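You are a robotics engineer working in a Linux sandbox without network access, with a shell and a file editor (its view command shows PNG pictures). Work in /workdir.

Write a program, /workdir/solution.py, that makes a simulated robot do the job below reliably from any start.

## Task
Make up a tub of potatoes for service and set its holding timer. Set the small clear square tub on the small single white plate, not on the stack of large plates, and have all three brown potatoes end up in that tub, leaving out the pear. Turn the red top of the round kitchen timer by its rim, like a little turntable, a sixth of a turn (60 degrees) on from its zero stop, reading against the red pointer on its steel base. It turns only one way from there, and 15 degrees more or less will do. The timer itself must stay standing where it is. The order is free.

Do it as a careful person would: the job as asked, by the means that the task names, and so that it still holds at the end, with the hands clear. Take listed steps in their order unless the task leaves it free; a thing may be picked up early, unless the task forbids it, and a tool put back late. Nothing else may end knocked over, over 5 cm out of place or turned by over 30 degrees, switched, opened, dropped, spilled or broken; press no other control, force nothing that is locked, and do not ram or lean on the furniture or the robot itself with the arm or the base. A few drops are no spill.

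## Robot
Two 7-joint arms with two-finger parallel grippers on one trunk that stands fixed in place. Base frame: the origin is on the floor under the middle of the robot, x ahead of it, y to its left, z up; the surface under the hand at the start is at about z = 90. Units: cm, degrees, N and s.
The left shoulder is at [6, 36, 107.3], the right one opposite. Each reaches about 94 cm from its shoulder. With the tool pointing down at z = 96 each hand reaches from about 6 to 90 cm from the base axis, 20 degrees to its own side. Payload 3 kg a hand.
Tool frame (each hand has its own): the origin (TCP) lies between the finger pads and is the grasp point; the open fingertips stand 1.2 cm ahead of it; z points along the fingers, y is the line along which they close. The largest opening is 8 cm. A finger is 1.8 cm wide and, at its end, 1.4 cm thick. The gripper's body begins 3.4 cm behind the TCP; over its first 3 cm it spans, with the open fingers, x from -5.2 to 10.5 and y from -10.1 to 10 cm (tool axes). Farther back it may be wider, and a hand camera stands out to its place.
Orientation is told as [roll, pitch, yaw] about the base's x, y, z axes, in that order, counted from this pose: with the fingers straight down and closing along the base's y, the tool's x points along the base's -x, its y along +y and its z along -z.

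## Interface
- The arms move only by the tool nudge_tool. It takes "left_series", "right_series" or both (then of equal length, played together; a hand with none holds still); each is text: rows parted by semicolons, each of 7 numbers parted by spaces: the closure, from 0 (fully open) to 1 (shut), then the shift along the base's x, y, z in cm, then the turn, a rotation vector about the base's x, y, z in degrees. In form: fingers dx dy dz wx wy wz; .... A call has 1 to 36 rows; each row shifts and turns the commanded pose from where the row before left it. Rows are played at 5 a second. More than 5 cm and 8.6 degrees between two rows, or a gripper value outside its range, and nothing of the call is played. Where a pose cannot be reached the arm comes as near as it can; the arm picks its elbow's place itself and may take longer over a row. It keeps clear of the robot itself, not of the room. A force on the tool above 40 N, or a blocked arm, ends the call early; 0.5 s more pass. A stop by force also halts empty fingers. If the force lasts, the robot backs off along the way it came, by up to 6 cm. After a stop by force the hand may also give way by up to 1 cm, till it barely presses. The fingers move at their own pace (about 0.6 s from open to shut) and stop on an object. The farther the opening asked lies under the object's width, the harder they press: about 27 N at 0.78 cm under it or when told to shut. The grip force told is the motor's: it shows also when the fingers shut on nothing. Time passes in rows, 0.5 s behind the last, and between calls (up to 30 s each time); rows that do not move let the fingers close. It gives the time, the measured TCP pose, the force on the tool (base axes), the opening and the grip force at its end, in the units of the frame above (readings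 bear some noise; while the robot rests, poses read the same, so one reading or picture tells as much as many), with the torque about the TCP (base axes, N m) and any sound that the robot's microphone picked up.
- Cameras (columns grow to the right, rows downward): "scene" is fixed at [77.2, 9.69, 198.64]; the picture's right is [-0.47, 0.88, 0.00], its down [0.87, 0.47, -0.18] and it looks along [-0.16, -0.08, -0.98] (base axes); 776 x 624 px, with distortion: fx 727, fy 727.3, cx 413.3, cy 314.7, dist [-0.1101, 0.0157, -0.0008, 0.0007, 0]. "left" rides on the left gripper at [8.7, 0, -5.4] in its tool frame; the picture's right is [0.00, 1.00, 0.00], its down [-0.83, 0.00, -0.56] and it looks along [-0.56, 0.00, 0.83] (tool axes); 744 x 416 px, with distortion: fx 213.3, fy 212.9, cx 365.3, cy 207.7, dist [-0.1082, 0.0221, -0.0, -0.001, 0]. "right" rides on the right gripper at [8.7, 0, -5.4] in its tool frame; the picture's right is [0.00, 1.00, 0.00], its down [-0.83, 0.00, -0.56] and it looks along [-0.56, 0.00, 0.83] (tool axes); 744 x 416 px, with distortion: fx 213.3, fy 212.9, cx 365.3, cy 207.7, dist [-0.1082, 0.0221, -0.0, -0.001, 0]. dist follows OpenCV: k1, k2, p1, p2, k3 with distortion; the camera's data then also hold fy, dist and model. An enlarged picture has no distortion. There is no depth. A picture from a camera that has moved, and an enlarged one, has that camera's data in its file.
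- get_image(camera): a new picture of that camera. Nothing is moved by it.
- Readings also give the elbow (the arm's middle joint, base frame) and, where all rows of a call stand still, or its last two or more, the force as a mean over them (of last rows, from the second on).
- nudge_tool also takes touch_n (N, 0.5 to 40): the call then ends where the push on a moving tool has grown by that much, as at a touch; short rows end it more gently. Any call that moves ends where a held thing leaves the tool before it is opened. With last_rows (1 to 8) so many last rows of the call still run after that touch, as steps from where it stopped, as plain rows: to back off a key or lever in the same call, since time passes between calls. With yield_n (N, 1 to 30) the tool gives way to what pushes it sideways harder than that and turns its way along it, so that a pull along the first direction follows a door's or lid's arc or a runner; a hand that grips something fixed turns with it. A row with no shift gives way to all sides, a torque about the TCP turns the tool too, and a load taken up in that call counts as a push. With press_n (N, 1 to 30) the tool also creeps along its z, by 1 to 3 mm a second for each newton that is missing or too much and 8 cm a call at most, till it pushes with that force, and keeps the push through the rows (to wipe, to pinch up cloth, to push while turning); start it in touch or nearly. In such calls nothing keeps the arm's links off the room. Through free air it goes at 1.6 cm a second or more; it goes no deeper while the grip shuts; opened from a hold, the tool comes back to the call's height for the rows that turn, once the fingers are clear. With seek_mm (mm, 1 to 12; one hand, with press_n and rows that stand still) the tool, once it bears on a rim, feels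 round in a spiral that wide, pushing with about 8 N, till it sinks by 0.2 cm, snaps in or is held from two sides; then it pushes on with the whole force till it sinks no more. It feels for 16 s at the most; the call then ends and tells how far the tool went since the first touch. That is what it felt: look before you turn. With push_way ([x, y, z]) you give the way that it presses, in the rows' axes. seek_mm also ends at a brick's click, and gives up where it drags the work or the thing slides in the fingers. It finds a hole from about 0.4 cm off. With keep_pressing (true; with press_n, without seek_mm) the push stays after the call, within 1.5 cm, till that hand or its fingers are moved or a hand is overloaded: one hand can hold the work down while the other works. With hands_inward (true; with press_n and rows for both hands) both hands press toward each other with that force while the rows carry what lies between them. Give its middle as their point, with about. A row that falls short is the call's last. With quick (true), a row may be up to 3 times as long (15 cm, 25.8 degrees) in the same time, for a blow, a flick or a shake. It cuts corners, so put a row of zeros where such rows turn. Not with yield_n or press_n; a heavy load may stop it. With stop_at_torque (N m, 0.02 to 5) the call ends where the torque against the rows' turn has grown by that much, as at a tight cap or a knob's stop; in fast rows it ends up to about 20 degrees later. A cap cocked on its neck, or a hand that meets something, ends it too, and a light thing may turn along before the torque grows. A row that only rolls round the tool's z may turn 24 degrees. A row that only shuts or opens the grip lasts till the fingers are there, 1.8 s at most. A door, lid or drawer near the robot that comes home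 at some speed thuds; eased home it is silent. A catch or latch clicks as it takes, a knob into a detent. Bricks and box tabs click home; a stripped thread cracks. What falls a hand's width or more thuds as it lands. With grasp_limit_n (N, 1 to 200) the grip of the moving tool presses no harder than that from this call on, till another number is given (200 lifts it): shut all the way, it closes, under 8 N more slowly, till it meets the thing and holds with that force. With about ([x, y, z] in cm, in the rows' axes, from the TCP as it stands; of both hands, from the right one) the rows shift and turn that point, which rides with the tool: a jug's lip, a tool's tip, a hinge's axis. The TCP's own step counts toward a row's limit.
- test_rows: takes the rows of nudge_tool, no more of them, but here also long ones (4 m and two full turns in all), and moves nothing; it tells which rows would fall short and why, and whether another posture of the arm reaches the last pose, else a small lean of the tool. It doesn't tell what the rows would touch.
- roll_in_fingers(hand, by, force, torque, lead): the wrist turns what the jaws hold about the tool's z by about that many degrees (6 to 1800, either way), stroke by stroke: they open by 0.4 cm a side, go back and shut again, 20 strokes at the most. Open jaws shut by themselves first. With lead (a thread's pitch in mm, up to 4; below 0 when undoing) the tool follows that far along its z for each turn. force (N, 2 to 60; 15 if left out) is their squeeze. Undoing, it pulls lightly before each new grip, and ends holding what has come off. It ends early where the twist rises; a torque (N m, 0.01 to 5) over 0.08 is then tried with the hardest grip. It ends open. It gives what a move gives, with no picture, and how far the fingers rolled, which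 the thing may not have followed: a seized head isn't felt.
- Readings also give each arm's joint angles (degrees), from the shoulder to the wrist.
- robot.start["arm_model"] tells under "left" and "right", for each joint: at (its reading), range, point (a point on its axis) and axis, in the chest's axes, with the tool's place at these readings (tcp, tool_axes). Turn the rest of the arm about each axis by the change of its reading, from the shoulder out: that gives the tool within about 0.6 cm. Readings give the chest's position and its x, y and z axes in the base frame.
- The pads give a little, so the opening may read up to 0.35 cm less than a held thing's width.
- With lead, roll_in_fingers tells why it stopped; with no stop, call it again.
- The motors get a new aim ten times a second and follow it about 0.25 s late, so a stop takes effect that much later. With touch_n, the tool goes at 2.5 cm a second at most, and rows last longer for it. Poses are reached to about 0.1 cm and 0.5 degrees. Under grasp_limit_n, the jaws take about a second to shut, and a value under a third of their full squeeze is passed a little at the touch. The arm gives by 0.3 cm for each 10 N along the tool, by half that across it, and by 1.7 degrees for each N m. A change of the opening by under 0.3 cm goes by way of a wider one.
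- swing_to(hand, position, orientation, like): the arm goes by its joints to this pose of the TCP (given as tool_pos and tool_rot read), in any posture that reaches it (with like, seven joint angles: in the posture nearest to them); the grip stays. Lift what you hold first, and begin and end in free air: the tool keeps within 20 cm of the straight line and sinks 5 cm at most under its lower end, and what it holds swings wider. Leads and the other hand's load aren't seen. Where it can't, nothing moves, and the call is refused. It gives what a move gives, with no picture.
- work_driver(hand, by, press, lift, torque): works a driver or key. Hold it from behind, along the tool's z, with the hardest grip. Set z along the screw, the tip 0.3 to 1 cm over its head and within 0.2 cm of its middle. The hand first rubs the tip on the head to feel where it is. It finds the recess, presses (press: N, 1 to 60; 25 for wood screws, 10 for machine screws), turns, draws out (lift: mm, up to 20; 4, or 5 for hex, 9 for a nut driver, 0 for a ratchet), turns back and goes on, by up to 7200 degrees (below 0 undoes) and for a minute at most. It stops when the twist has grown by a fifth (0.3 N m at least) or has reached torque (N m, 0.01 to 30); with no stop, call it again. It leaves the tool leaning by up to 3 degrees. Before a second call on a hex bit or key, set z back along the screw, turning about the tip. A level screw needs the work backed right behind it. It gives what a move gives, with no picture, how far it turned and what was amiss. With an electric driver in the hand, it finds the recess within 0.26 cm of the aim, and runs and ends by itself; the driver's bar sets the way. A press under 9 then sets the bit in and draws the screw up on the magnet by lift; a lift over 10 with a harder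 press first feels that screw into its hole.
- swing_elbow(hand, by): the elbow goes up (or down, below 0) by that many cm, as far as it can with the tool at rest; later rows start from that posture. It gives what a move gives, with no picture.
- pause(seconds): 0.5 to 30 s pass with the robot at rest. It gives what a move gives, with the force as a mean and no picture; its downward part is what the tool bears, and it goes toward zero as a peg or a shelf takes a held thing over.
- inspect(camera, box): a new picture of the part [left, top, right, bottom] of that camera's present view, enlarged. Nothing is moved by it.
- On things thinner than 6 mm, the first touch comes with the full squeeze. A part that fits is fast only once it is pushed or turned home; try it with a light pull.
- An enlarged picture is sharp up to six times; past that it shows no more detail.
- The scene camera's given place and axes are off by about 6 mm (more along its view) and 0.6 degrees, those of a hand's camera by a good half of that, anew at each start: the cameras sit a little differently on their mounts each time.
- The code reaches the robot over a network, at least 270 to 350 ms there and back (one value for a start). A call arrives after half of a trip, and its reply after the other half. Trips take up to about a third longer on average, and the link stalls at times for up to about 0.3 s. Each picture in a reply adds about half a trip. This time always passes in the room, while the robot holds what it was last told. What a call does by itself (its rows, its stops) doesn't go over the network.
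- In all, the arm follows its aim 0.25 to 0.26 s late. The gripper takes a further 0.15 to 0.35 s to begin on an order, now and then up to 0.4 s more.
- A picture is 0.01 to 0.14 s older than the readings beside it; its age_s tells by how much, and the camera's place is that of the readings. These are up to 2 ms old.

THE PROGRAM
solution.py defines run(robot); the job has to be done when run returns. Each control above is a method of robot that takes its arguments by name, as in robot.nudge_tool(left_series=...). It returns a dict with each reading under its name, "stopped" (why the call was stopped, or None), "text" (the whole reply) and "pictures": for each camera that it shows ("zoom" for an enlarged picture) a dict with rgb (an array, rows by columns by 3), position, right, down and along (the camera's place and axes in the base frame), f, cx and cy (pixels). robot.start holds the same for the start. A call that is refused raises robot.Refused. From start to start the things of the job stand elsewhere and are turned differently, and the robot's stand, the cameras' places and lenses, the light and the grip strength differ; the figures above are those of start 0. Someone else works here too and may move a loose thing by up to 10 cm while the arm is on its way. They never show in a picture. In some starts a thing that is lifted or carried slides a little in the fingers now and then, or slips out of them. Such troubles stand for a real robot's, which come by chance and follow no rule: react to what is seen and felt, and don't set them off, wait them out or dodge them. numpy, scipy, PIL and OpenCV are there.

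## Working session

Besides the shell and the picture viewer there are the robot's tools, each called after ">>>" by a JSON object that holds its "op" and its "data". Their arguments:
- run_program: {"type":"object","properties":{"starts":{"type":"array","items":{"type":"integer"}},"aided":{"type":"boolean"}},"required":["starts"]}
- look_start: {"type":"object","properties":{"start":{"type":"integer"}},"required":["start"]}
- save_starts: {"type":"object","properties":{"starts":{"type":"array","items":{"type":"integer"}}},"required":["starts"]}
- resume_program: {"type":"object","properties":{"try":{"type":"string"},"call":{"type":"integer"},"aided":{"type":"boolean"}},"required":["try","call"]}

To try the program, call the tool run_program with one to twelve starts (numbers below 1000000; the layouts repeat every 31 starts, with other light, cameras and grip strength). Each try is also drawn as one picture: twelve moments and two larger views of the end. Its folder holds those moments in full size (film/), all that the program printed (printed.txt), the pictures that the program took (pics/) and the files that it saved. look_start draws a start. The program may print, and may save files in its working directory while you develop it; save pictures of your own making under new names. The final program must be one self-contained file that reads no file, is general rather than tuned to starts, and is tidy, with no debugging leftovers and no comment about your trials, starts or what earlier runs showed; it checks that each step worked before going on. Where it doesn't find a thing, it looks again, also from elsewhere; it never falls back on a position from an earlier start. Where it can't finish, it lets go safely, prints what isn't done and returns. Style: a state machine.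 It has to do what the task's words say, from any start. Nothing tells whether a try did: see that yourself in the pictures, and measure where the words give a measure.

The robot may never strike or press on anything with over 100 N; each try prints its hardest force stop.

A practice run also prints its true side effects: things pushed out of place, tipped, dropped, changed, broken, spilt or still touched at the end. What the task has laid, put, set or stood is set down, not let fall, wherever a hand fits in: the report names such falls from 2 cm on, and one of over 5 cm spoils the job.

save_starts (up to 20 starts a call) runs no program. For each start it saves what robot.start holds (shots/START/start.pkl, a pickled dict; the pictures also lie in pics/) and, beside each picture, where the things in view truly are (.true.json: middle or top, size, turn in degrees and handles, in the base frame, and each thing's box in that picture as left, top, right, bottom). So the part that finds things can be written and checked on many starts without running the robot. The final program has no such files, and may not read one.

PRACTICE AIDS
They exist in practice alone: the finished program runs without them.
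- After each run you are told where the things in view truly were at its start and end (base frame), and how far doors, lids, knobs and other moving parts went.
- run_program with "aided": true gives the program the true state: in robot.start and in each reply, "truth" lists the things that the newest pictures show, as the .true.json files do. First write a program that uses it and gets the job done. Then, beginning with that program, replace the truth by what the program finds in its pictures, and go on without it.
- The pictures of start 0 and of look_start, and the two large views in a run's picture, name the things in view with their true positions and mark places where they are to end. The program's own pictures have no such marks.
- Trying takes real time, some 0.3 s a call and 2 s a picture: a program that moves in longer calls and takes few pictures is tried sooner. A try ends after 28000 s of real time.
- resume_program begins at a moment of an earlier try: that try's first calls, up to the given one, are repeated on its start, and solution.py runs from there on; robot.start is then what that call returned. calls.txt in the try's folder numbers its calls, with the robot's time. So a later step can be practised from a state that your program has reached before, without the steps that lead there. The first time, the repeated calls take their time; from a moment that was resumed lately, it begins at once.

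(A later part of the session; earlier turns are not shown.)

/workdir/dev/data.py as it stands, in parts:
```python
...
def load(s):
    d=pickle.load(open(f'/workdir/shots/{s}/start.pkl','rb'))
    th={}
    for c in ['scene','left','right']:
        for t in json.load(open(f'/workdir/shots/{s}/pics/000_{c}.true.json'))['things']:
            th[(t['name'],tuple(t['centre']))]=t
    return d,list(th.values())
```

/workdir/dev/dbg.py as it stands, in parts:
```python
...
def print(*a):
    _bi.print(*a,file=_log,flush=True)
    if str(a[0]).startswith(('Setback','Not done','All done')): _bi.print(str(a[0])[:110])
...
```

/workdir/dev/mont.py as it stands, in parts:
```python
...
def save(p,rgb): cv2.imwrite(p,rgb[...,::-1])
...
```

```bash
cd /workdir; cat src/a_head.py src/b_geom.py src/d_plan.py
```

```text
"""Make up a tub of potatoes on the side plate and set the kitchen timer.

A state machine (class Job) looks at the counter, takes the next thing that is
not done, does it and looks again:

    begin -> survey -> decide -> check_tub -> grasp_tub -> place_tub -> check_tub
                              -> grasp_potato -> relay_potato, load_potato or push_potato
                              -> read_scale <-> turn_timer

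Each branch leads back to survey, and a step that goes wrong leads there by way
of recover. The timer comes last because it runs back. Lengths are in cm and
angles in degrees, in the robot's base frame.
"""
from collections import Counter, deque
from dataclasses import dataclass, replace
from functools import lru_cache
from itertools import product

import cv2
import numpy as np
from scipy import ndimage
from scipy.spatial import Delaunay
from scipy.spatial.transform import Rotation

COUNTER_Z = 90.0
WORK_AREA = (42.0, 98.0, -52.0, 56.0)  # x from, x to, y from, y to
MOVED = 2.5  # a thing seen farther than this from its known place has been moved

PLATE_RADIUS, PLATE_HEIGHT = 9.93, 1.9
STACK_RADIUS, STACK_HEIGHT = 13.5, 4.3
TUB_OUTER, TUB_INNER = (8.8, 8.1, 3.4), (7.25, 6.58, 2.1)  # half sides, corner radius
TUB_HEIGHT, TUB_FLANGE = 10.0, 0.4
TUB_TAPER = 5.0
TUB_SEAT = 1.0  # how much higher the tub stands on the plate
BOWL_OUTER, BOWL_INNER, BOWL_HEIGHT = (16.8, 18.0, 8.0), (14.4, 16.2, 6.5), 15.0
POTATO = (4.55, 3.25, 2.65)  # half axes
POTATOES = 3
TIMER_RADIUS, TIMER_HEIGHT = 3.1, 6.3
TIMER_GOAL, TIMER_SLACK = 60.0, 8.0
TIMER_RATE = 0.1  # degrees a second that it runs back
TIMER_LEAD = 2.0  # what it runs back during the last checks
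TIMER_GIVE = 4.0  # what a turn loses in the fingers and at the base


# ---------------------------------------------------------------- geometry

def heading(degrees):
    """Level unit vector at that angle from the base's x."""
    return np.array([np.cos(np.radians(degrees)), np.sin(np.radians(degrees))])


def bearing(vector):
    return float(np.degrees(np.arctan2(vector[1], vector[0])))


def wrap(angle, period=360.0):
    return (angle + period / 2) % period - period / 2


def turned(points, degrees):
    c, s = heading(degrees)
    return np.asarray(points) @ np.array([[c, s], [-s, c]])


def distance(a, b):
    return float(np.linalg.norm(np.subtract(a, b)))


def at_height(xy, z):
    xy = np.asarray(xy, float)
    return np.concatenate([xy, np.full(xy.shape[:-1] + (1,), z)], axis=-1)


def box_distance(points, shape):
    """Signed distance of level points from a rounded rectangle."""
    half_x, half_y, radius = shape
    q = np.abs(points) - (half_x - radius, half_y - radius)
    return np.linalg.norm(np.maximum(q, 0), axis=-1) + np.minimum(q.max(axis=-1), 0) - radius


def outline(shape, spacing=0.4):
    """Points and outward normals round a rounded rectangle (or a circle)."""
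    half_x, half_y, radius = shape
    corner = np.array([half_x - radius, half_y - radius])
    points, normals = [], []
    signs = [(1, 1), (-1, 1), (-1, -1), (1, -1)]
    for k, sign in enumerate(signs):
        arc = heading(90 * k + np.arange(0, 90, np.degrees(spacing / radius))).T
        start, end = corner * sign, corner * signs[(k + 1) % 4]
        shares = np.linspace(0, 1, int(distance(start, end) / spacing), endpoint=False)
        normal = heading(90 * k + 90)
        points += [start + radius * arc, start + np.outer(shares, end - start) + radius * normal]
        normals += [arc, np.tile(normal, (len(shares), 1))]
    return np.vstack(points), np.vstack(normals)


@dataclass(eq=False)
class Thing:
    kind: str
    xy: np.ndarray
    yaw: float = 0.0
    top: float = COUNTER_Z
    quality: float = 1.0
    slope: tuple = (0.0, 0.0)  # how its top rises along x and y


# ---------------------------------------------------------------- planning
# A pose is the array x, y, z, roll, pitch, yaw of a hand's TCP.

SIDE = {"left": 1, "right": -1}
SHOULDER = (6.0, 36.0, 107.3)
WRIST_BACK, WRIST_ASIDE, WRIST_REACH = 20.7, 8.8, 70.3
LAST_JOINT = (-195.0, 105.0)
FULL_OPENING, TUB_OPENING, PUSH_OPENING = 8.0, 6.0, 0.4
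BODY_BACK = 3.4  # from the TCP to the gripper's body
CAMERA = (8.7, 0.0, -5.4)
TRAVEL_Z = COUNTER_Z + 18
TUB_GRIP_Z = COUNTER_Z + TUB_HEIGHT - 2.0
TUB_SINK = 1.2  # how far the tub may slide down in the fingers
POTATO_GRIP_Z = COUNTER_Z + POTATO[2] + 0.15
APPROACH = 9.0  # how far before a grasp the hand stops to look
ROOMY = 1.2  # room round the hand that is enough
PUSH = 8.0  # how far a hemmed-in potato is pushed

SOLIDS = {  # level rounded rectangle, depth of the middle under the top, half height, rounding
    "potato": [((4.6, 3.3, 2.8), 2.65, 2.7, 2.2)],
    "timer": [((TIMER_RADIUS,) * 3, TIMER_HEIGHT / 2, TIMER_HEIGHT / 2, 0.3)],
    "pear": [((r, r, r), depth, r, r) for r, depth in ((3.6, 6.3), (2.4, 3.7), (1.6, 1.5))],
    "tub": [(TUB_OUTER, TUB_HEIGHT / 2, TUB_HEIGHT / 2, 0.0)],
    "bowl": [(BOWL_OUTER, 1.5, 1.5, 0.0), (BOWL_INNER, BOWL_HEIGHT / 2, BOWL_HEIGHT / 2, 0.0)],
    "plate": [((PLATE_RADIUS,) * 3, PLATE_HEIGHT / 2, PLATE_HEIGHT / 2, 0.0)],
}


def footprint(thing):
    return SOLIDS[thing.kind][0][0]


def pose_at(xy, z, yaw, pitch=0.0, roll=0.0):
    return np.array([xy[0], xy[1], z, roll, pitch, yaw], float)


@lru_cache(maxsize=4096)
def _tool_axes(*rpy):
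    return Rotation.from_euler("xyz", rpy, degrees=True).as_matrix() @ np.diag([-1.0, 1.0, -1.0])


def tool_axes(rpy):
    return _tool_axes(*rpy)


def backed(pose, length):
    """The pose drawn back along the fingers."""
    return pose - length * np.r_[tool_axes(pose[3:])[:, 2], 0, 0, 0]


def with_z(pose, z):
    return np.r_[pose[:2], z, pose[3:]]


def shoulder(hand):
    return np.multiply(SHOULDER, (1, SIDE[hand], 1))


def overreach(hand, pose):
    """How far beyond the arm's length a pose lies."""
    fingers = tool_axes(pose[3:])[:, 2]
    span = shoulder(hand) - (pose[:3] - WRIST_BACK * fingers)
    along = span @ fingers
    return np.hypot(np.linalg.norm(span - along * fingers) - WRIST_ASIDE, along) - WRIST_REACH


def reaches(hand, *poses):
    """Whether the arm gets to all these poses with some room to spare in its joints."""
    for pose in poses:
        last_joint = SIDE[hand] * (pose[5] - bearing(pose[:2] - shoulder(hand)[:2]))
        if overreach(hand, pose) > 0 or not LAST_JOINT[0] < last_joint < LAST_JOINT[1]:
            return False
    return True


def drawn_in(hand, pose):
    """The pose, brought toward the shoulder as far as the arm's length demands."""
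    inward = heading(bearing(shoulder(hand)[:2] - pose[:2]))
    return pose + 1.1 * max(overreach(hand, pose), 0) * np.r_[inward, 0, 0, 0, 0]


def yaws_along(direction):
    """All hand yaws at which the fingers close across a direction."""
    return wrap(direction, 180) + np.array([-180, 0, 180])


def overhead(hand, tub, aside):
    """Pose from which the camera looks down into the tub, that far to the left of its middle."""
    for pitch, short in ((15, 2.0), (8, 3.5), (0, 5.0)):
        camera = np.r_[tub.xy + (-short, aside), tub.top + 14.5]
        pose = np.r_[camera - tool_axes((0, pitch, 0)) @ CAMERA, 0, pitch, 0]
        if reaches(hand, pose):
            break
    return drawn_in(hand, pose)


@lru_cache(maxsize=None)
def hand_points(opening):
    """Points on the side of the gripper that faces the work, in tool axes."""
    finger = ((0, 1.2), (0.7, 1.2), (1.4, 1.2), (1.4, -0.5), (2.05, -1.35), (2.7, -2.2))
    fingers = [(x, side * (opening / 2 + y), z)
               for x, side, (y, z) in product((-0.9, 0, 0.9), (-1, 1), finger)]
    body = product((-2.2, 0, 2.2), np.linspace(-10.2, 10.2, 17), (-BODY_BACK, -6.0))
    cameras = product((-5.5, -3.5, 7.0, 9.0, 11.0), (-2, 0, 2), (-4.3,))
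    return np.array([*fingers, *body, *cameras], float)


def clearance(points, things, enough=ROOMY):
    """Least distance of base points from the things, counted up to what is enough."""
    least = enough
    for thing in things:
        radius = np.hypot(*footprint(thing)[:2])
        near = points[points[:, 2] < thing.top + enough]
        near = near[np.hypot(*(near[:, :2] - thing.xy).T) < radius + enough]
        if not len(near):
            continue
        level = turned(near[:, :2] - thing.xy, -thing.yaw)
        for shape, depth, half_height, rounding in SOLIDS[thing.kind]:
            aside = box_distance(level, np.subtract(shape, rounding))
            above = np.abs(near[:, 2] - thing.top + depth) - half_height + rounding
            outside = np.hypot(np.maximum(aside, 0), np.maximum(above, 0))
            inside = np.minimum(np.maximum(aside, above), 0)
            least = min(least, (outside + inside).min() - rounding)
    return least


def hand_clearance(pose, things, opening=FULL_OPENING):
    """Room round the gripper at a pose and on the last stretch of the way to it."""
    points = np.vstack([hand_points(opening) - (0, 0, back) for back in (0, 1.5, 3, 6, APPROACH)])
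    points = pose[:3] + points @ tool_axes(pose[3:]).T
    return min(clearance(points, things), points[:, 2].min() - COUNTER_Z + 0.5)


def crowding(room):
    """Cost of having only that much room."""
    return np.inf if room < 0.1 else 6 * max(0.0, ROOMY - room) ** 2


def cheapest(options, extra_cost):
    """Of options (cost, ...), the one with the least total cost, which replaces the first entry."""
    best = (np.inf,)
    for cost, *rest in sorted(options, key=lambda option: option[0]):
        if cost >= best[0]:
            break
        total = cost + extra_cost(*rest)
        if total < best[0]:
            best = (total, *rest)
    return best if np.isfinite(best[0]) else None


def yaw_cost(yaw):
    """The camera is best kept on the robot's side, away from the back of the counter."""
    return (yaw / 130) ** 2


def was_blocked(hand, pose, blocked):
    return any(hand == other and distance(pose[:2], spot[:2]) < 2.5
               and abs(wrap(pose[5] - spot[5])) < 8 and distance(pose[3:5], spot[3:5]) < 6
               for other, spot in blocked)


def plan_potato_grasp(hands, potato, others, blocked, upright=False, present=None):
    """Cost, hand and pose for a grasp across the potato's width, best near the present yaw."""
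    pitches = (0,) if upright else (0, -10, 10, -20, 20, -30, 30)
    rolls = (0,) if upright else (0, -8, 8, -15, 15)
    options = []
    for hand, yaw, skew, pitch, roll, slide, rise in product(
            hands, yaws_along(potato.yaw), (0, -8, 8, -16, 16), pitches, rolls, (0, -1, 1),
            (0, 0.3, 0.6)):
        cost = (yaw_cost(yaw) + (skew / 10) ** 2 + (pitch / 14) ** 2 + (roll / 8) ** 2
                + 0.6 * abs(slide) + 5 * rise ** 2
                + 3 * (present is not None and abs(yaw - present) > 90))
        xy = potato.xy + slide * heading(potato.yaw)
        options.append((cost, hand, pose_at(xy, POTATO_GRIP_Z + rise, yaw + skew, pitch, roll)))

    def extra(hand, pose):
        if not reaches(hand, pose, backed(pose, APPROACH)) or was_blocked(hand, pose, blocked):
            return np.inf
        return crowding(hand_clearance(pose, others))

    return cheapest(options, extra)


def with_slope(pose, thing):
    """A pose for a thing that stands level, tipped along with the thing as it really stands."""
    tip = Rotation.from_rotvec([thing.slope[1], -thing.slope[0], 0])
    top = at_height(thing.xy, thing.top)
    tipped = tip * Rotation.from_euler("xyz", pose[3:], degrees=True)
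    roll, pitch, yaw = tipped.as_euler("xyz", degrees=True)
    return np.r_[top + tip.apply(pose[:3] - top), roll, pitch, pose[5] + wrap(yaw - pose[5])]


def plan_tub_grasp(tub, goal, others, blocked):
    """Cost, hand, pose for pinching a wall, and the pose that then stands the tub on the goal."""
    options = []
    for hand, wall in product(SIDE, range(4)):
        outward = tub.yaw + 90 * wall
        arm = TUB_INNER[wall % 2] - 0.05
        for yaw in yaws_along(outward + 90):
            roll = TUB_TAPER * np.sin(np.radians(yaw - outward))
            level = pose_at(tub.xy + arm * heading(outward), tub.top - 2.0, yaw, roll=roll)
            grasp, square = with_slope(level, tub), wrap(yaw, 90)
            for turn in (-square, 0.0):
                place = pose_at(goal + arm * heading(outward + turn), TUB_GRIP_Z + TUB_SEAT,
                                yaw + turn, roll=roll)
                cost = (yaw_cost(yaw) + yaw_cost(yaw + turn) + abs(square + turn) / 30
                        - 0.3 * SIDE[hand] * heading(outward)[1] - SIDE[hand] * goal[1] / 40)
                if reaches(hand, with_z(grasp, TRAVEL_Z), with_z(place, TRAVEL_Z)):
                    options.append((cost, hand, grasp, place))

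    def extra(hand, grasp, place):
        if was_blocked(hand, grasp, blocked):
            return np.inf
        return crowding(min(hand_clearance(pose, others, TUB_OPENING) for pose in (grasp, place)))

    return cheapest(options, extra)


def carried(points, grasp, pose):
    """Where points of a thing, taken at grasp, are when the hand is at pose."""
    return pose[:3] + (points - grasp[:3]) @ tool_axes(grasp[3:]) @ tool_axes(pose[3:]).T


def underside(thing):
    """Points on the lower outside of a potato or of the tub."""
    if thing.kind == "potato":
        layers = [(footprint(thing), share, POTATO[2] + drop)
                  for share, drop in ((1.0, 0.0), (0.85, 1.6), (0.5, POTATO[2]))]
    else:
        layers = [(TUB_OUTER, 1.0, TUB_FLANGE), (TUB_INNER, 1.0, 4.0), (TUB_INNER, 0.95, 7.0),
                  (TUB_INNER, 0.92, TUB_HEIGHT)]
    points = np.vstack([
        at_height(thing.xy + share * turned(outline(shape, 1.5)[0], thing.yaw), thing.top - drop)
        for shape, share, drop in layers])
    level = pose_at(thing.xy, thing.top, 0)
    return carried(points, level, with_slope(level, thing))


def plan_relay(hand, grasp, potato, loader, others, on_counter):
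    """Cost and pose for laying a potato down where the loading hand can take it upright."""
    options = []
    for xy in Grid((48, 82, -26, 26), 1.5).xy.reshape(-1, 2):
        if distance(xy, potato.xy) < 4 or not on_counter(xy, 4.0):
            continue
        for yaw in range(-90, 91, 15):
            place = np.r_[xy, grasp[2:5], yaw]
            again = pose_at(xy, grasp[2], yaw)
            if reaches(hand, with_z(place, TRAVEL_Z)) and reaches(loader, with_z(again, TRAVEL_Z)):
                options.append((distance(xy, grasp[:2]) / 40 + yaw_cost(yaw), place, again))

    load = underside(potato)

    def extra(place, again):
        room = clearance(carried(load, grasp, place), others, 3 * ROOMY)
        if room < 1.0:
            return np.inf
        hand_room = min(hand_clearance(pose, others) for pose in (place, again))
        return crowding(room / 3) + crowding(hand_room)

    return cheapest(options, extra)


def plan_push(potato, others, blocked, on_counter):
    """Cost, hand and the poses between which the shut fingers push a potato into the open."""
    options = []
    for way in heading(np.arange(0, 360, 20)).T:
        stages = [replace(potato, xy=potato.xy + share * PUSH * way) for share in (0.3, 0.6, 1.0)]
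        rooms = [clearance(underside(stage), others, PUSH) for stage in stages]
        if min(rooms) < -0.5 or not on_counter(stages[-1].xy, 3.0):
            continue
        behind = potato.xy - (np.linalg.norm(turned(way, -potato.yaw) * POTATO[:2]) + 2.2) * way
        shift = (PUSH + 1) * np.r_[way, 0, 0, 0, 0]
        way_cost = (PUSH - rooms[-1]) / 2 + max(0.0, stages[-1].xy[0] - 76) / 2
        for hand, yaw, pitch, roll in product(SIDE, range(-120, 121, 15), (0, -15, 15, -30, 30),
                                              (0, -15, 15)):
            start = pose_at(behind, POTATO_GRIP_Z + 0.9, yaw, pitch, roll)
            cost = way_cost + yaw_cost(yaw) + (pitch / 14) ** 2 + (roll / 10) ** 2
            options.append((cost, hand, start, start + shift))

    def extra(hand, start, end):
        if (not reaches(hand, start, end, backed(start, APPROACH))
                or was_blocked(hand, start, blocked)
                or hand_clearance(start, others, PUSH_OPENING) < 0):
            return np.inf
        return crowding(min(hand_clearance(pose, others, PUSH_OPENING)
                            for pose in np.linspace(start, end, 4)))

    return cheapest(options, extra)


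def plan_carry(hand, start, end, thing, others, on_counter):
    """Waypoints of a low way from over start to over end on which a thing clears the others."""
    load, margin = underside(thing), 1.8
    if thing.kind == "tub":
        load, margin = np.vstack([load, load - (0, 0, TUB_SINK)]), 1.0
    aside = heading(bearing(end[:2] - start[:2]) + 90)
    options = []
    for lift, swerve in product(np.arange(2.5, 15.0), (0, -4, 4, -8, 8, -12, 12)):
        middle = (start + end) / 2 + swerve * np.r_[aside, 0, 0, 0, 0]
        path = [with_z(pose, min(start[2], end[2]) + lift) for pose in (start, middle, end)]
        if (not swerve or on_counter(middle[:2], 3.0)) and reaches(hand, *path):
            options.append((lift + 0.2 * abs(swerve), path if swerve else path[::2]))

    def extra(path):
        for a, b in zip(path, path[1:]):
            for pose in np.linspace(a, b, int(np.abs(b - a).max() / 3) + 2):
                points = pose[:3] + hand_points(7.0) @ tool_axes(pose[3:]).T
                at_end = min(distance(pose[:2], stop[:2]) for stop in (start, end)) < 2
                points = np.vstack([points, carried(load, start, pose)])
                if clearance(points, others, margin) < (0.0 if at_end else margin):
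                    return np.inf
        return 0.0

    best = cheapest(options, extra)
    return best[1] if best else [with_z(pose, TRAVEL_Z) for pose in (start, end)]


def plan_drops(tub, heap, yaw):
    """Places and yaws, best first, for letting a potato down into the tub beside those in it.

    The fingers close along a diagonal of the tub, where they have the most room.
    """
    corner = bearing(np.subtract(TUB_INNER[:2], TUB_INNER[2]))
    offsets = (-2.1, 2.1) if len(heap) < 65 else (-2.4, -1.0, 0.0, 1.0, 2.4)
    options = []
    for sign, offset in product((-1, 1), offsets):
        diagonal = wrap(tub.yaw + sign * corner - 90, 180)
        xy = tub.xy + offset * heading(diagonal + 90)
        beneath = np.linalg.norm(turned(heap - xy, -diagonal) / POTATO[:2], axis=1) < 1
        options.append((beneath.sum() + offset ** 2 + abs(diagonal - yaw) / 100, xy, diagonal))
    return [option[1:] for option in sorted(options, key=lambda option: option[0])]
```

```bash
cd /workdir; cat src/e_arm.py; sed -n 1,260p src/f_job.py
```

```text
# -------------------------------------------------------------------- arms

class Setback(Exception):
    """A step did not go as it should have."""


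class Arm:
    """One arm with its gripper and camera; it keeps track of the commanded pose."""

    def __init__(self, robot, hand, readings):
        self.robot, self.hand, self.readings = robot, hand, readings
        self.aim = self.pose(near=0.0)
        self.closure = 1 - min(self.opening / FULL_OPENING, 1.0)
        self.mount_error = np.zeros(3)
        self.holding = None

    @property
    def opening(self):
        return self.readings[f"{self.hand}_gripper_width"]

    def pose(self, near=None):
        """The measured pose, its yaw counted on from the commanded one."""
        pose = np.r_[self.readings[f"{self.hand}_tool_pos"], self.readings[f"{self.hand}_tool_rot"]]
        near = self.aim[5] if near is None else near
        pose[5] = near + wrap(pose[5] - near)
        return pose

    def _play(self, rows, **options):
        series = "; ".join(" ".join(f"{x:.4f}" for x in (self.closure, *row)) for row in rows)
        reply = self.robot.nudge_tool(**{f"{self.hand}_series": series}, **options)
        self.readings.update(reply)
        return reply["stopped"]

    def _follow(self, path, stride, dwell=0, **options):
        """Play a path, each leg eased in and out; gives why it was stopped, or None."""
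        poses = [self.aim] * (1 + dwell)
        for goal in path:
            leg = goal - poses[-1]
            count = max(np.linalg.norm(leg[:3]) / stride, np.linalg.norm(leg[3:]) / (2.4 * stride))
            if count > 0.01:
                shares = np.cumsum([0.5, *np.ones(int(count)), 0.5] if count > 1 else [1.0])
                poses += list(poses[-1] + np.outer(shares / shares[-1], leg))
        for first in range(0, len(poses) - 1, 36):
            part = poses[first:first + 37]
            rows = [np.r_[b[:3] - a[:3], Rotation.from_matrix(
                tool_axes(b[3:]) @ tool_axes(a[3:]).T).as_rotvec(degrees=True)]
                for a, b in zip(part, part[1:])]
            stopped = self._play(rows, **options)
            self.aim = part[-1] if not stopped else part[len(part) // 2]
            miss = self.pose() - self.aim
            if stopped or np.linalg.norm(miss[:3]) > 1.2 or np.abs(miss[3:]).max() > 5:
                self.aim = self.pose()
                return stopped or "it fell short"
        return None

    def move(self, *path, stride=3.0, **options):
        stopped = self._follow(path, stride, **options)
        if stopped:
            raise Setback(f"the {self.hand} arm did not get through: {stopped}")

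    def feel(self, *path, force=4.0):
        """Go slowly until something is touched; gives how far short of the end that was."""
        stopped = self._follow(path, 0.5, touch_n=force)
        if stopped and "as much as was asked" not in stopped:
            raise Setback(f"the {self.hand} arm did not get through: {stopped}")
        return distance(self.aim[:3], path[-1][:3])

    def trim(self):
        """Take out what the hand still lies beside its aim."""
        self._play([np.r_[(self.aim - self.pose())[:2], np.zeros(4)], np.zeros(6)])

    def rise(self):
        if self.aim[2] < TRAVEL_Z - 0.5:
            self.move(drawn_in(self.hand, with_z(self.aim, TRAVEL_Z)))

    def travel(self, goal):
        """Take the hand to a pose, above the things on the counter and within the arm's reach.

        Where the pose lies lower than those things reach, the hand feels its way down to it.
        """
        self.rise()
        way = np.linspace(self.aim, with_z(goal, max(TRAVEL_Z, goal[2])), 5)[1:]
        if all(overreach(self.hand, pose) <= 0 for pose in way):
            way = way[-1:]
        self.move(*[drawn_in(self.hand, pose) for pose in way])
        if self.feel(goal) > 0.5:
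            raise Setback("the hand met something on its way down")

    def descend(self, grasp):
        """Go on along the fingers to a grasp, and draw back if they touch something on the way."""
        if self.feel(backed(grasp, 5.5), grasp) > 0.5:
            self.move(backed(self.aim, 4), stride=1.5)
            raise Setback("the hand met something on its way down")

    def untwist(self):
        """In free air, bring the upper arm back to its plain posture if it has drifted round."""
        joints = list(self.readings[f"{self.hand}_joint angles"])
        if abs(joints[2]) > 25:
            joints[:3] = joints[0] + joints[2], 0.0, 0.0
            self.readings.update(self.robot.swing_to(
                hand=self.hand, position=self.aim[:3].tolist(),
                orientation=wrap(self.aim[3:]).tolist(), like=joints))

    def settle(self):
        """Stand still a moment, and forget a thing that is no longer between the fingers."""
        self._play(np.zeros((2, 6)))
        if self.opening < 0.15:
            self.holding = None

    def carry(self, *path, stride):
        self.move(*path, stride=stride)
        if self.opening < 0.15:
            raise Setback(f"the {self.holding} has slipped out of the fingers")

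    def open_to(self, width):
        self.closure = 1 - min(width / FULL_OPENING, 1.0)
        self.holding = None
        self._play(np.zeros((2, 6)))

    def shut(self, force):
        self.closure = 1.0
        self._play(np.zeros((2, 6)), grasp_limit_n=force)
        return self.opening

    def _picture(self):
        return self.robot.get_image(camera=self.hand)["pictures"][self.hand]

    def calibrate(self, picture=None):
        """Find where the camera truly sits; tells whether the fingers were clearly seen."""
        view = View(picture or self._picture())
        pose = self.pose()
        error, match = mount_error(view, pose[:3], tool_axes(pose[3:]), self.opening)
        if match > 0.8:
            self.mount_error = error
        return match > 0.8

    def look(self):
        picture, pose = self._picture(), self.pose()
        view = View(picture, tool_axes(pose[3:]) @ self.mount_error)
        view.hide_hand(pose[:3], tool_axes(pose[3:]), self.opening, self.holding == "potato")
        return view

    def look_closely(self, view, points):
        """An enlarged picture of the part of the present view that holds these points."""
        pixels = np.clip(view.project(points), 0, np.array(view.open.shape[::-1]) - 1)
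        box = [int(value) for value in (*pixels.min(axis=0), *pixels.max(axis=0))]
        picture = self.robot.inspect(camera=self.hand, box=box)["pictures"]["zoom"]
        return View(picture, tool_axes(self.aim[3:]) @ self.mount_error)



# ----------------------------------------------------------- state machine

PARK = (54.0, 40.0, COUNTER_Z + 28)
LOOKOUTS = (  # x, y, z of the left hand and of the right hand
    ((57, 22, COUNTER_Z + 30), (57, -20, COUNTER_Z + 30)),
    ((66, 8, COUNTER_Z + 27), (64, -34, COUNTER_Z + 27)),
    ((54, 38, COUNTER_Z + 27), (64, -2, COUNTER_Z + 27)),
)
TRIES = {"tub": 8, "check": 25, "doubt": 3, "potatoes": 20, "timer": 5, "turn": 5,
         "recover": 5, "restart": 40}


def followed(known, found):
    """What is known of a thing, unless a new sight of it shows that it has been moved."""
    return found if found and (not known or distance(found.xy, known.xy) > MOVED) else known


def stands_apart(thing, others):
    """Whether a sight is too far from the others to be one of them again."""
    return all(distance(thing.xy, other.xy) > 4.5 for other in others)


class Job:
    """Each state is a method that returns the next state, or None at the end."""

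    def __init__(self, robot):
        self.robot = robot
        self.readings = dict(robot.start)
        self.arms = {hand: Arm(robot, hand, self.readings) for hand in SIDE}
        self.plate = self.tub = self.timer = self.pear = self.bowl = None
        self.potatoes = []  # outside the tub
        self.footprints, self.counter = [], None
        self.tub_checked = None  # the tub as last seen from straight above, if untouched since
        self.just_checked = False
        self.heap, self.loaded = np.empty((0, 2)), 0
        self.pointer, self.wound, self.read_at = None, 0.0, None
        self.legible = False  # whether the timer's scale has ever been read
        self.attempt, self.blocked = None, []  # hand and pose being tried, and those that failed
        self.tries = Counter()
        self.arm = self.grasp = self.goal = self.potato = None

    def run(self):
        state = self.begin
        while state:
            try:
                state = state()
            except (Setback, self.robot.Refused) as setback:
                print(f"Setback: {setback}")
                state = self.recover if self.may_try("recover") else None
        for arm in self.arms.values():
            if arm.closure:
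                arm.open_to(FULL_OPENING)
        undone = self.undone()
        print("Not done: " + "; ".join(undone.values()) if undone else "All done.")

    def may_try(self, step):
        self.tries[step] += 1
        return self.tries[step] <= TRIES[step]

    # What is known

    def things(self, but=None):
        known = [self.plate, self.tub, self.timer, self.pear, self.bowl, *self.potatoes]
        return [thing for thing in known if thing and thing is not but]

    def on_counter(self, xy, margin):
        """Whether a spot lies well among the places where things have stood."""
        ring = xy + margin * heading(np.arange(0, 360, 90)).T
        return (self.counter.find_simplex(ring) >= 0).all()

    def tub_off_centre(self):
        return distance(self.tub.xy, self.plate.xy) if self.tub and self.plate else np.inf

    def timer_now(self):
        elapsed = 0.0 if self.read_at is None else self.readings["time"] - self.read_at
        return max(0.0, self.wound - TIMER_RATE * elapsed)

    def undone(self):
        missing = {}
        if self.tub_off_centre() > (3.0 if self.loaded else 1.2 + 0.3 * self.tries["tub"]):
            missing["tub"] = "the tub is not on the small plate"
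        if self.potatoes or self.loaded < POTATOES:
            missing["potatoes"] = "not all potatoes are seen to be in the tub"
        if self.read_at is None or abs(self.timer_now() - TIMER_GOAL) > TIMER_SLACK:
            missing["timer"] = "the timer is not seen to be set"
        return missing

    def note_rounded(self, views, within=np.inf):
        """Bring the potatoes, the timer and the pear up to date; gives those that were seen.

        Only sights within that distance of a camera count. What is not seen again stays on
        record, so that the hands keep clear of its place.
        """
        sighted = []

        def merged(kind, *known):
            found = [(distance(view.position, at_height(thing.xy, COUNTER_Z)) / 200 - thing.quality,
                      thing) for view in views for thing in find_rounded(view, kind, self.tub)
                     if thing.quality > 0.45 and distance(view.position[:2], thing.xy) < within]
            kept, known = [], list(filter(None, known))
            for _, thing in sorted(found, key=lambda entry: entry[0]):
                if stands_apart(thing, kept):
                    better = [old for old in known if distance(old.xy, thing.xy) < MOVED
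                              and old.quality > thing.quality + 0.2]
                    kept.append(better[0] if better else thing)
            sighted.extend(kept)
            return kept + [old for old in known if stands_apart(old, kept)]

        self.potatoes = merged("potato", *self.potatoes)
        self.pear = next(iter(merged("pear", self.pear)), None)
        self.timer = next(iter(merged("timer", self.timer)), None)
        return sighted

    def note_plate_and_tub(self, views):
        """Follow each in the view that is nearest to it, or search the newest views for it."""
        def sight(known, find):
            if known:
                view = min(views, key=lambda view: distance(view.position[:2], known.xy))
                return followed(known, find(view, known.xy))
            found = [(thing.quality - distance(view.position[:2], thing.xy) / 150, thing)
                     for view in views[-2:] for thing in [find(view, None)] if thing]
            return max(found, key=lambda entry: entry[0])[1] if found else None

        self.plate = sight(self.plate, find_plate)
        if not self.just_checked:
            self.tub = sight(self.tub, lambda view, near: find_tub(view, self.plate, near))

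    def see_again(self, thing, view):
        """A potato or the timer as a close view shows it."""
        for seen in self.note_rounded([view], within=26):
            if seen.kind == thing.kind and distance(seen.xy, thing.xy) < MOVED:
                return seen
        raise Setback(f"the {thing.kind} is not seen where it was")

    def take_arm(self, hand):
        """Make that arm the working one, with the other out of its way."""
        self.arm = self.arms[hand]
        for other in self.arms.values():
            if other is not self.arm:
                other.travel(pose_at((PARK[0], PARK[1] * SIDE[other.hand]), PARK[2], 0))
        return self.arm

    def nearest_hand(self, thing):
        return "left" if thing.xy[1] > 0 else "right"

    # Looking and deciding

    def begin(self):
        for arm in self.arms.values():
            if not (arm.calibrate(self.robot.start["pictures"].get(arm.hand)) or arm.calibrate()):
                print(f"The {arm.hand} camera is used as given.")
        return self.survey

    def survey(self):
        """Look over the counter with both hands, from further places while something is missing."""
        views = []
        for stations in LOOKOUTS:
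            goals = {hand: pose_at(spot, spot[2], 0) for hand, spot in zip(SIDE, stations)}
            for arm in sorted(self.arms.values(),
                              key=lambda arm: SIDE[arm.hand] * (arm.aim[1] - goals[arm.hand][1])):
                arm.travel(goals[arm.hand])
                arm.untwist()
            views += [arm.look() for arm in self.arms.values()]
            self.note_plate_and_tub(views)
            self.bowl = self.bowl or find_bowl(views[-2:])
            if stations is LOOKOUTS[-1]:
                views.append(View(self.robot.get_image(camera="scene")["pictures"]["scene"]))
            self.potatoes = []
            self.note_rounded(views)
            counted = len(self.potatoes) + self.loaded
            if self.plate and self.tub and self.timer and counted >= POTATOES:
                break
        self.footprints += [thing.xy + 0.7 * turned(outline(footprint(thing), 2.0)[0], thing.yaw)
                            for thing in self.things(but=self.bowl)]
        self.counter = Delaunay(np.vstack(self.footprints)) if self.footprints else None
        self.just_checked = False
        return self.decide

    def decide(self):
        undone = self.undone()
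        for step, due, state in (
                ("check", self.tub and self.tub is not self.tub_checked, self.check_tub),
                ("tub", "tub" in undone and self.tub and self.plate, self.grasp_tub),
                ("potatoes", self.tub and self.potatoes, self.grasp_potato),
                ("timer", "timer" in undone and self.timer and (self.legible or not self.wound),
                 self.read_scale)):
            if due and self.may_try(step):
                return state
        return None

    def recover(self):
        """Rule out the pose that was being tried, put back what is held, let go and come up."""
        if self.attempt:
            self.blocked.append(self.attempt)
            self.attempt = None
        for arm in self.arms.values():
            if arm.holding:
                arm.settle()
            if arm.holding in ("tub", "potato"):
                self.put_back(arm)
            if arm.closure == 1.0:
                arm.open_to(TUB_OPENING if arm.aim[2] > TUB_GRIP_Z - 1 else FULL_OPENING)
            arm.rise()
            if arm.closure:
                arm.open_to(FULL_OPENING)
        self.tries["recover"] = 0
        return self.survey if self.may_try("restart") else None

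    def put_back(self, arm):
        """Set a held thing down where it was taken, or after another setback where it is."""
        grasp, self.grasp = self.grasp, None
        if grasp is not None:
            arm.move(with_z(grasp, max(arm.aim[2], grasp[2] + 1)), stride=1.5)
        if arm.holding == "tub":
            self.set_tub_down(TUB_GRIP_Z if grasp is None else grasp[2])
        else:
            arm.feel(with_z(arm.aim, POTATO_GRIP_Z - 0.5), force=2.5)
            arm.open_to(FULL_OPENING)

    def hold(self, kind, narrowest, widest, force=200):
        """Shut the fingers and make sure that they stop on a thing of the right width."""
        if not narrowest < self.arm.shut(force) < widest:
            raise Setback(f"the fingers missed the {kind}")
        self.arm.holding, self.attempt = kind, None

    # The tub

    def check_tub(self):
        """Look into the tub from above, and from a little aside if need be; count what it holds."""
        hand = self.nearest_hand(self.plate or self.tub)
        if not reaches(hand, pose_at(self.tub.xy + (4, 0), TRAVEL_Z, 0)):
            hand = self.nearest_hand(self.tub)
        arm, expected, asides = self.take_arm(hand), self.tub, deque((0.0, -6.0, 6.0))
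        for _ in range(4):
            arm.travel(overhead(hand, expected, asides[0]))
            view = arm.look()
            if self.plate and view.shows(self.plate.xy, PLATE_RADIUS, self.plate.top):
                self.plate = followed(self.plate, find_plate(view, self.plate.xy))
            self.tub = self.tub_checked = find_tub(view, self.plate, expected.xy)
            if not self.tub:
                asides.rotate(-1)
            elif distance(self.tub.xy, expected.xy) < MOVED:
                break
            expected = self.tub or expected
        if not self.tub:
            raise Setback("the tub is not seen where it was")
        heap = find_heap(view, self.tub)
        if len(heap) < 15:
            self.loaded = 0
        elif len(heap) > len(self.heap) + 5:
            self.loaded += 1
        self.heap = heap
        if self.plate and "tub" in self.undone() and self.may_try("tub"):
            return self.grasp_tub
        self.just_checked = True
        return self.survey

    def grasp_tub(self):
```

```bash
cd /workdir; python3 - <<'E'
from PIL import Image, ImageDraw
import json
names=['004_right','010_right','024_right','028_right','038_right','047_right']
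W,H=744,416
im=Image.new('RGB',(W*2,H*3))
for i,n in enumerate(names):
    p=Image.open(f'runs/026_start3361/pics/{n}.png').convert('RGB')
    ImageDraw.Draw(p).text((5,5),n,fill=(255,255,0))
    im.paste(p,((i%2)*W,(i//2)*H))
    j=json.load(open(f'runs/026_start3361/pics/{n}.json'))
    print(n,{k:j[k] for k in j if k in('position','along','right','time')})
im.save('view/m3361.png')
E
```

```text
004_right {'position': [48.34, -20.09, 125.35], 'right': [0.0015, 1.0, -0.0002], 'along': [0.563, -0.0009, -0.8265]}
010_right {'position': [62.25, -3.62, 114.4], 'right': [0.001, 1.0, -0.0005], 'along': [0.4425, -0.0009, -0.8968]}
024_right {'position': [48.44, -20.09, 125.34], 'right': [0.0037, 1.0, 0.0039], 'along': [0.5626, 0.0011, -0.8267]}
028_right {'position': [66.61, -7.74, 114.5], 'right': [0.0035, 1.0, 0.0037], 'along': [0.5626, 0.001, -0.8267]}
038_right {'position': [55.67, -33.63, 110.61], 'right': [0.003, 0.9961, 0.0884], 'along': [0.5659, 0.0712, -0.8213]}
047_right {'position': [62.6, -25.82, 115.46], 'right': [0.0009, 1.0, -0.0012], 'along': [0.3338, -0.0014, -0.9427]}
```

View /workdir/view/m3361.png

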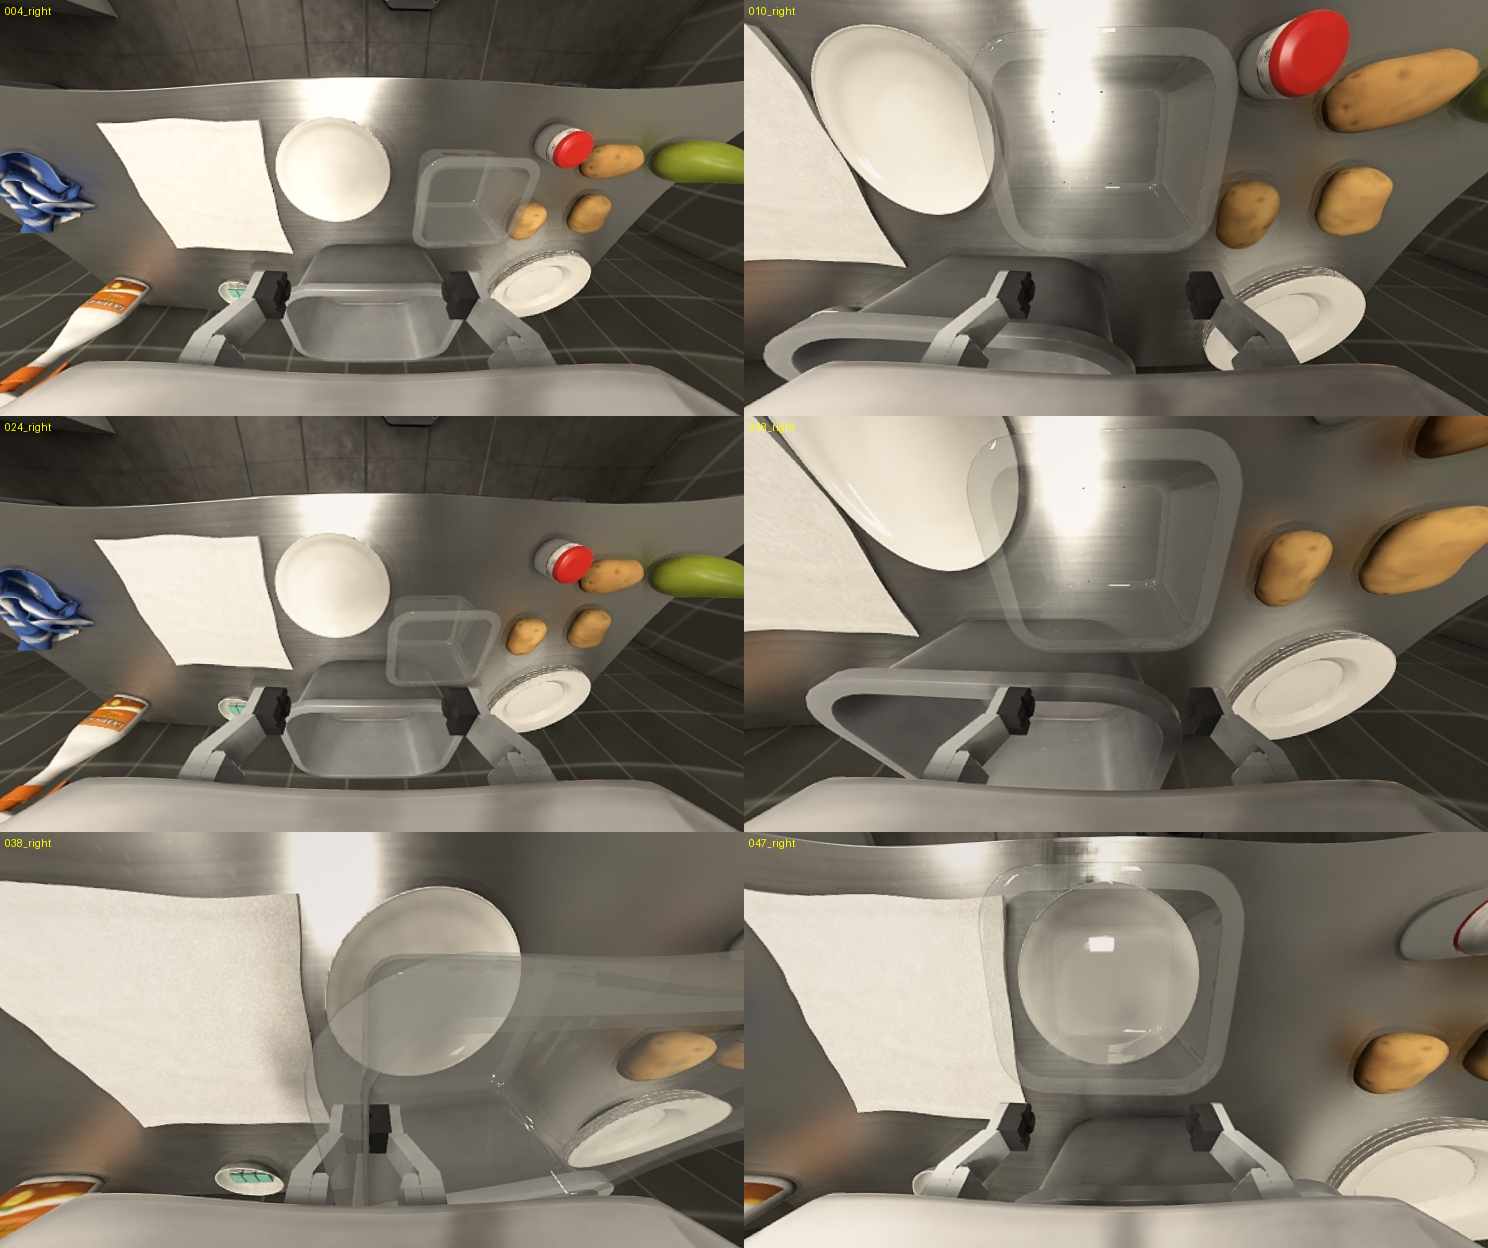

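```bash
cd /workdir; sed -n 260,480p src/f_job.py
```

```text
    def grasp_tub(self):
        plan = plan_tub_grasp(self.tub, self.plate.xy, self.things(but=self.tub), self.blocked)
        if not plan:
            raise Setback("no hand can take the tub")
        _, hand, self.grasp, self.goal = plan
        arm = self.take_arm(hand)
        self.attempt, self.tub_checked = (hand, self.grasp), None
        arm.open_to(TUB_OPENING)
        arm.travel(backed(self.grasp, APPROACH))
        arm.descend(self.grasp)
        self.hold("tub", 0.15, 2.0)
        return self.place_tub

    def place_tub(self):
        arm, tub, grasp = self.arm, self.tub, self.grasp
        others = self.things(but=tub)
        arm.carry(*plan_carry(arm.hand, grasp, self.goal, tub, others, self.on_counter), stride=1.5)
        plate = followed(self.plate, find_plate(arm.look(), self.plate.xy))
        goal = self.goal + np.r_[plate.xy - self.plate.xy, 0, 0, 0, 0]
        self.plate = plate
        arm.carry(with_z(goal, arm.aim[2]), stride=1.5)
        self.set_tub_down(goal[2])
        self.tub = Thing("tub", plate.xy, tub.yaw + goal[5] - grasp[5],
                         COUNTER_Z + TUB_SEAT + TUB_HEIGHT)
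        arm.rise()
        arm.open_to(FULL_OPENING)
        return self.check_tub

    def set_tub_down(self, level):
        """Lower the tub until it stands, which it should with the hand at that level, and let go.

        A tub that has slid hangs by its flange on a finger. The loosened fingers then go on down
        along the wall, so that they do not drag it when they open.
        """
        arm = self.arm
        arm.feel(with_z(arm.aim, level - 1.5), force=3.0)
        if arm.aim[2] > level + 0.6:
            arm.open_to(arm.opening + 1.0)
            arm.feel(with_z(arm.aim, level), force=5.0)
        arm.open_to(TUB_OPENING)
        arm.move(backed(arm.aim, 5), stride=1.5)

    # The potatoes

    def plan_potato(self, potato, present=None):
        """Cost, hand, pose and whether that hand can put it straight into the tub."""
        if sum(distance(pose[:2], potato.xy) < 3 for _, pose in self.blocked) >= 3:
            return None
        others, loader = self.things(but=potato), self.nearest_hand(self.tub)
        plan = plan_potato_grasp([loader], potato, others, self.blocked, True, present)
        if plan and plan[0] < (4 if present is None else 7):
            return (*plan, True)
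        plan = plan_potato_grasp(SIDE, potato, others, self.blocked, False, present)
        return plan and (plan[0] + 10, *plan[1:], False)

    def grasp_potato(self):
        plans = [(plan[0] + distance(potato.xy, self.tub.xy) / 8, potato, plan)
                 for potato in self.potatoes for plan in [self.plan_potato(potato)] if plan]
        if not plans:
            return self.push_potato
        _, potato, (_, hand, grasp, direct) = min(plans, key=lambda entry: entry[0])
        for looks_left in (3, 2, 1, 0):
            arm = self.take_arm(hand)
            self.attempt = hand, grasp
            change = np.abs(backed(grasp, APPROACH) - arm.aim)
            if looks_left < 3 and change[:2].max() < 3.5 and change[5] < 25:
                break
            arm.travel(backed(grasp, APPROACH))
            if not looks_left:
                break
            potato = self.see_again(potato, arm.look())
            plan = self.plan_potato(potato, grasp[5])
            if not plan:
                return self.decide
            _, hand, grasp, direct = plan
        arm.descend(grasp)
        self.hold("potato", 4.5, 7.6)
        self.potato, self.grasp = potato, grasp
        return self.load_potato if direct else self.relay_potato

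    def push_potato(self):
        """Push a potato that no hand can take away from what hems it in."""
        plans = [plan_push(potato, self.things(but=potato), self.blocked, self.on_counter)
                 for potato in self.potatoes]
        if not any(plans):
            raise Setback("no hand can get at a potato")
        _, hand, start, end = min(filter(None, plans), key=lambda plan: plan[0])
        arm = self.take_arm(hand)
        self.attempt = hand, start
        arm.open_to(PUSH_OPENING)
        arm.travel(backed(start, APPROACH))
        arm.descend(start)
        jammed = arm.feel(end) > PUSH / 2
        arm.move(backed(arm.aim, APPROACH), stride=2.0)
        if jammed:
            raise Setback("the potato does not give way")
        self.attempt, self.blocked = None, []
        arm.rise()
        arm.open_to(FULL_OPENING)
        return self.survey

    def relay_potato(self):
        """Lay the potato down where the hand that reaches the tub can take it."""
        arm, potato, grasp = self.arm, self.potato, self.grasp
        others, loader = self.things(but=potato), self.nearest_hand(self.tub)
        plan = plan_relay(arm.hand, grasp, potato, loader, others, self.on_counter)
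        if not plan:
            raise Setback("there is no room to pass the potato on")
        place = plan[1]
        arm.carry(*plan_carry(arm.hand, grasp, place, potato, others, self.on_counter), stride=2.0)
        arm.feel(with_z(place, place[2] - 0.3), force=2.5)
        arm.open_to(FULL_OPENING)
        arm.move(backed(arm.aim, 6), stride=2.0)
        return self.survey

    def load_potato(self):
        arm, tub = self.arm, self.tub
        drops = plan_drops(tub, self.heap, self.grasp[5])
        above = pose_at(tub.xy, tub.top + 6.5, drops[0][1])
        self.tub_checked = None
        arm.carry(drawn_in(arm.hand, with_z(self.grasp, above[2])), above, stride=2.5)
        if not tub_stands(arm.look(), self.plate, tub):
            arm.carry(pose_at(tub.xy + (3, 0), tub.top + 14, 0), stride=2.5)
            if not tub_stands(arm.look(), self.plate, tub) and self.may_try("doubt"):
                raise Setback("the tub is not seen under the hand")
            arm.carry(above, stride=2.5)
        touches = []
        for xy, yaw in drops[:4]:
            touches.append((self.lower_into_tub(xy, yaw), xy, yaw))
            if touches[-1][0] < tub.top - 0.2:
                break
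        else:
            depth, xy, yaw = min(touches, key=lambda touch: touch[0])
            if depth > tub.top + 2.0:
                raise Setback("the potato does not go into the tub")
            self.lower_into_tub(xy, yaw)
        arm.open_to(arm.opening + 0.7)
        arm.rise()
        arm.open_to(FULL_OPENING)
        return self.check_tub

    def lower_into_tub(self, xy, yaw):
        """Let the held potato down until something touches; gives the height reached."""
        arm, top = self.arm, self.tub.top
        entry = pose_at((xy + self.tub.xy) / 2, top + 5, yaw)
        arm.carry(with_z(arm.aim, max(arm.aim[2], entry[2])), entry, stride=3.0)
        arm.feel(pose_at(xy, top, yaw), pose_at(xy, top - BODY_BACK + 0.25, yaw), force=2.5)
        return arm.aim[2]

    # The timer

    def view_timer(self, pose):
        """Look at the timer from that pose and make sure of its place."""
        self.arm.travel(pose)
        view = self.arm.look()
        self.timer = self.see_again(self.timer, view)
        return view

    def read_scale(self):
        """Look round the timer for the pointer and read the scale against it.

        A timer that cannot be read from any side gets one turn from its zero stop.
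        """
        arm = self.take_arm(self.nearest_hand(self.timer))
        outward = bearing(self.timer.xy - shoulder(arm.hand)[:2])
        yaws = outward + SIDE[arm.hand] * np.linspace(LAST_JOINT[1] - 5, LAST_JOINT[0] + 5, 21)
        poses = [pose_at(self.timer.xy - 3 * heading(yaw), COUNTER_Z + 13.5, yaw) for yaw in yaws]
        poses = [pose for pose in poses[::4] + poses[2::4] + poses[1::2] if reaches(arm.hand, pose)]
        for _ in range(min(len(poses), 11)):
            if self.pointer is not None:
                poses.sort(key=lambda pose: abs(wrap(pose[5] + 180 - self.pointer)))
            view = self.view_timer(poses.pop(0))
            ring = self.timer.xy + outline((TIMER_RADIUS + 0.7,) * 3, 1.0)[0]
            hull = np.vstack([at_height(ring, COUNTER_Z + z) for z in (0, 7)])
            close = arm.look_closely(view, hull)
            pointer, reading = read_timer(close, self.timer.xy, self.timer_now())
            self.pointer = self.pointer if pointer is None else pointer
            if reading is not None:
                self.wound, self.read_at, self.legible = reading, self.readings["time"], True
                print(f"The timer reads {reading:.1f} degrees.")
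                is_set = abs(reading - TIMER_GOAL - TIMER_LEAD) < TIMER_SLACK - TIMER_LEAD
                return self.survey if is_set or not self.may_try("turn") else self.turn_timer
        if self.legible:
            raise Setback("the timer's scale could not be read")
        return self.turn_timer

    def turn_timer(self):
        """Turn the top by its rim, pressing lightly so that the base stays as it stands."""
        arm, turn = self.arm, self.timer_now() - TIMER_GOAL - TIMER_LEAD - TIMER_GIVE
        others = self.things(but=self.timer)
        options = [(abs(yaw - arm.aim[5] + turn / 2) / 100 + yaw_cost(yaw),
                    pose_at(self.timer.xy, COUNTER_Z + 5.3, yaw)) for yaw in range(-200, 200, 10)]

        def extra(grasp):
            poses = [grasp + (0, 0, 0, 0, 0, share * turn) for share in np.linspace(0, 1, 6)]
            if was_blocked(arm.hand, grasp, self.blocked) or not reaches(arm.hand, *poses):
                return np.inf
            return crowding(min(hand_clearance(pose, others) for pose in poses))

        plan = cheapest(options, extra)
        if not plan:
            raise Setback("there is no room to turn the timer")
        grasp = plan[1]
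        self.attempt = arm.hand, grasp
        self.view_timer(backed(grasp, 8))
        grasp[:2] = self.timer.xy
        arm.descend(grasp)
        arm.trim()
        self.hold("timer", 2 * TIMER_RADIUS - 0.6, 2 * TIMER_RADIUS + 0.6, force=20)
        self.wound, self.read_at = self.timer_now() - turn, None
        arm.move(grasp + (0, 0, 0, 0, 0, turn), stride=1.6, dwell=6, press_n=6)
        arm.open_to(FULL_OPENING)
        arm.move(backed(arm.aim, 8), stride=2.0)
        return self.read_scale if self.legible else self.survey


def run(robot):
    Job(robot).run()
```

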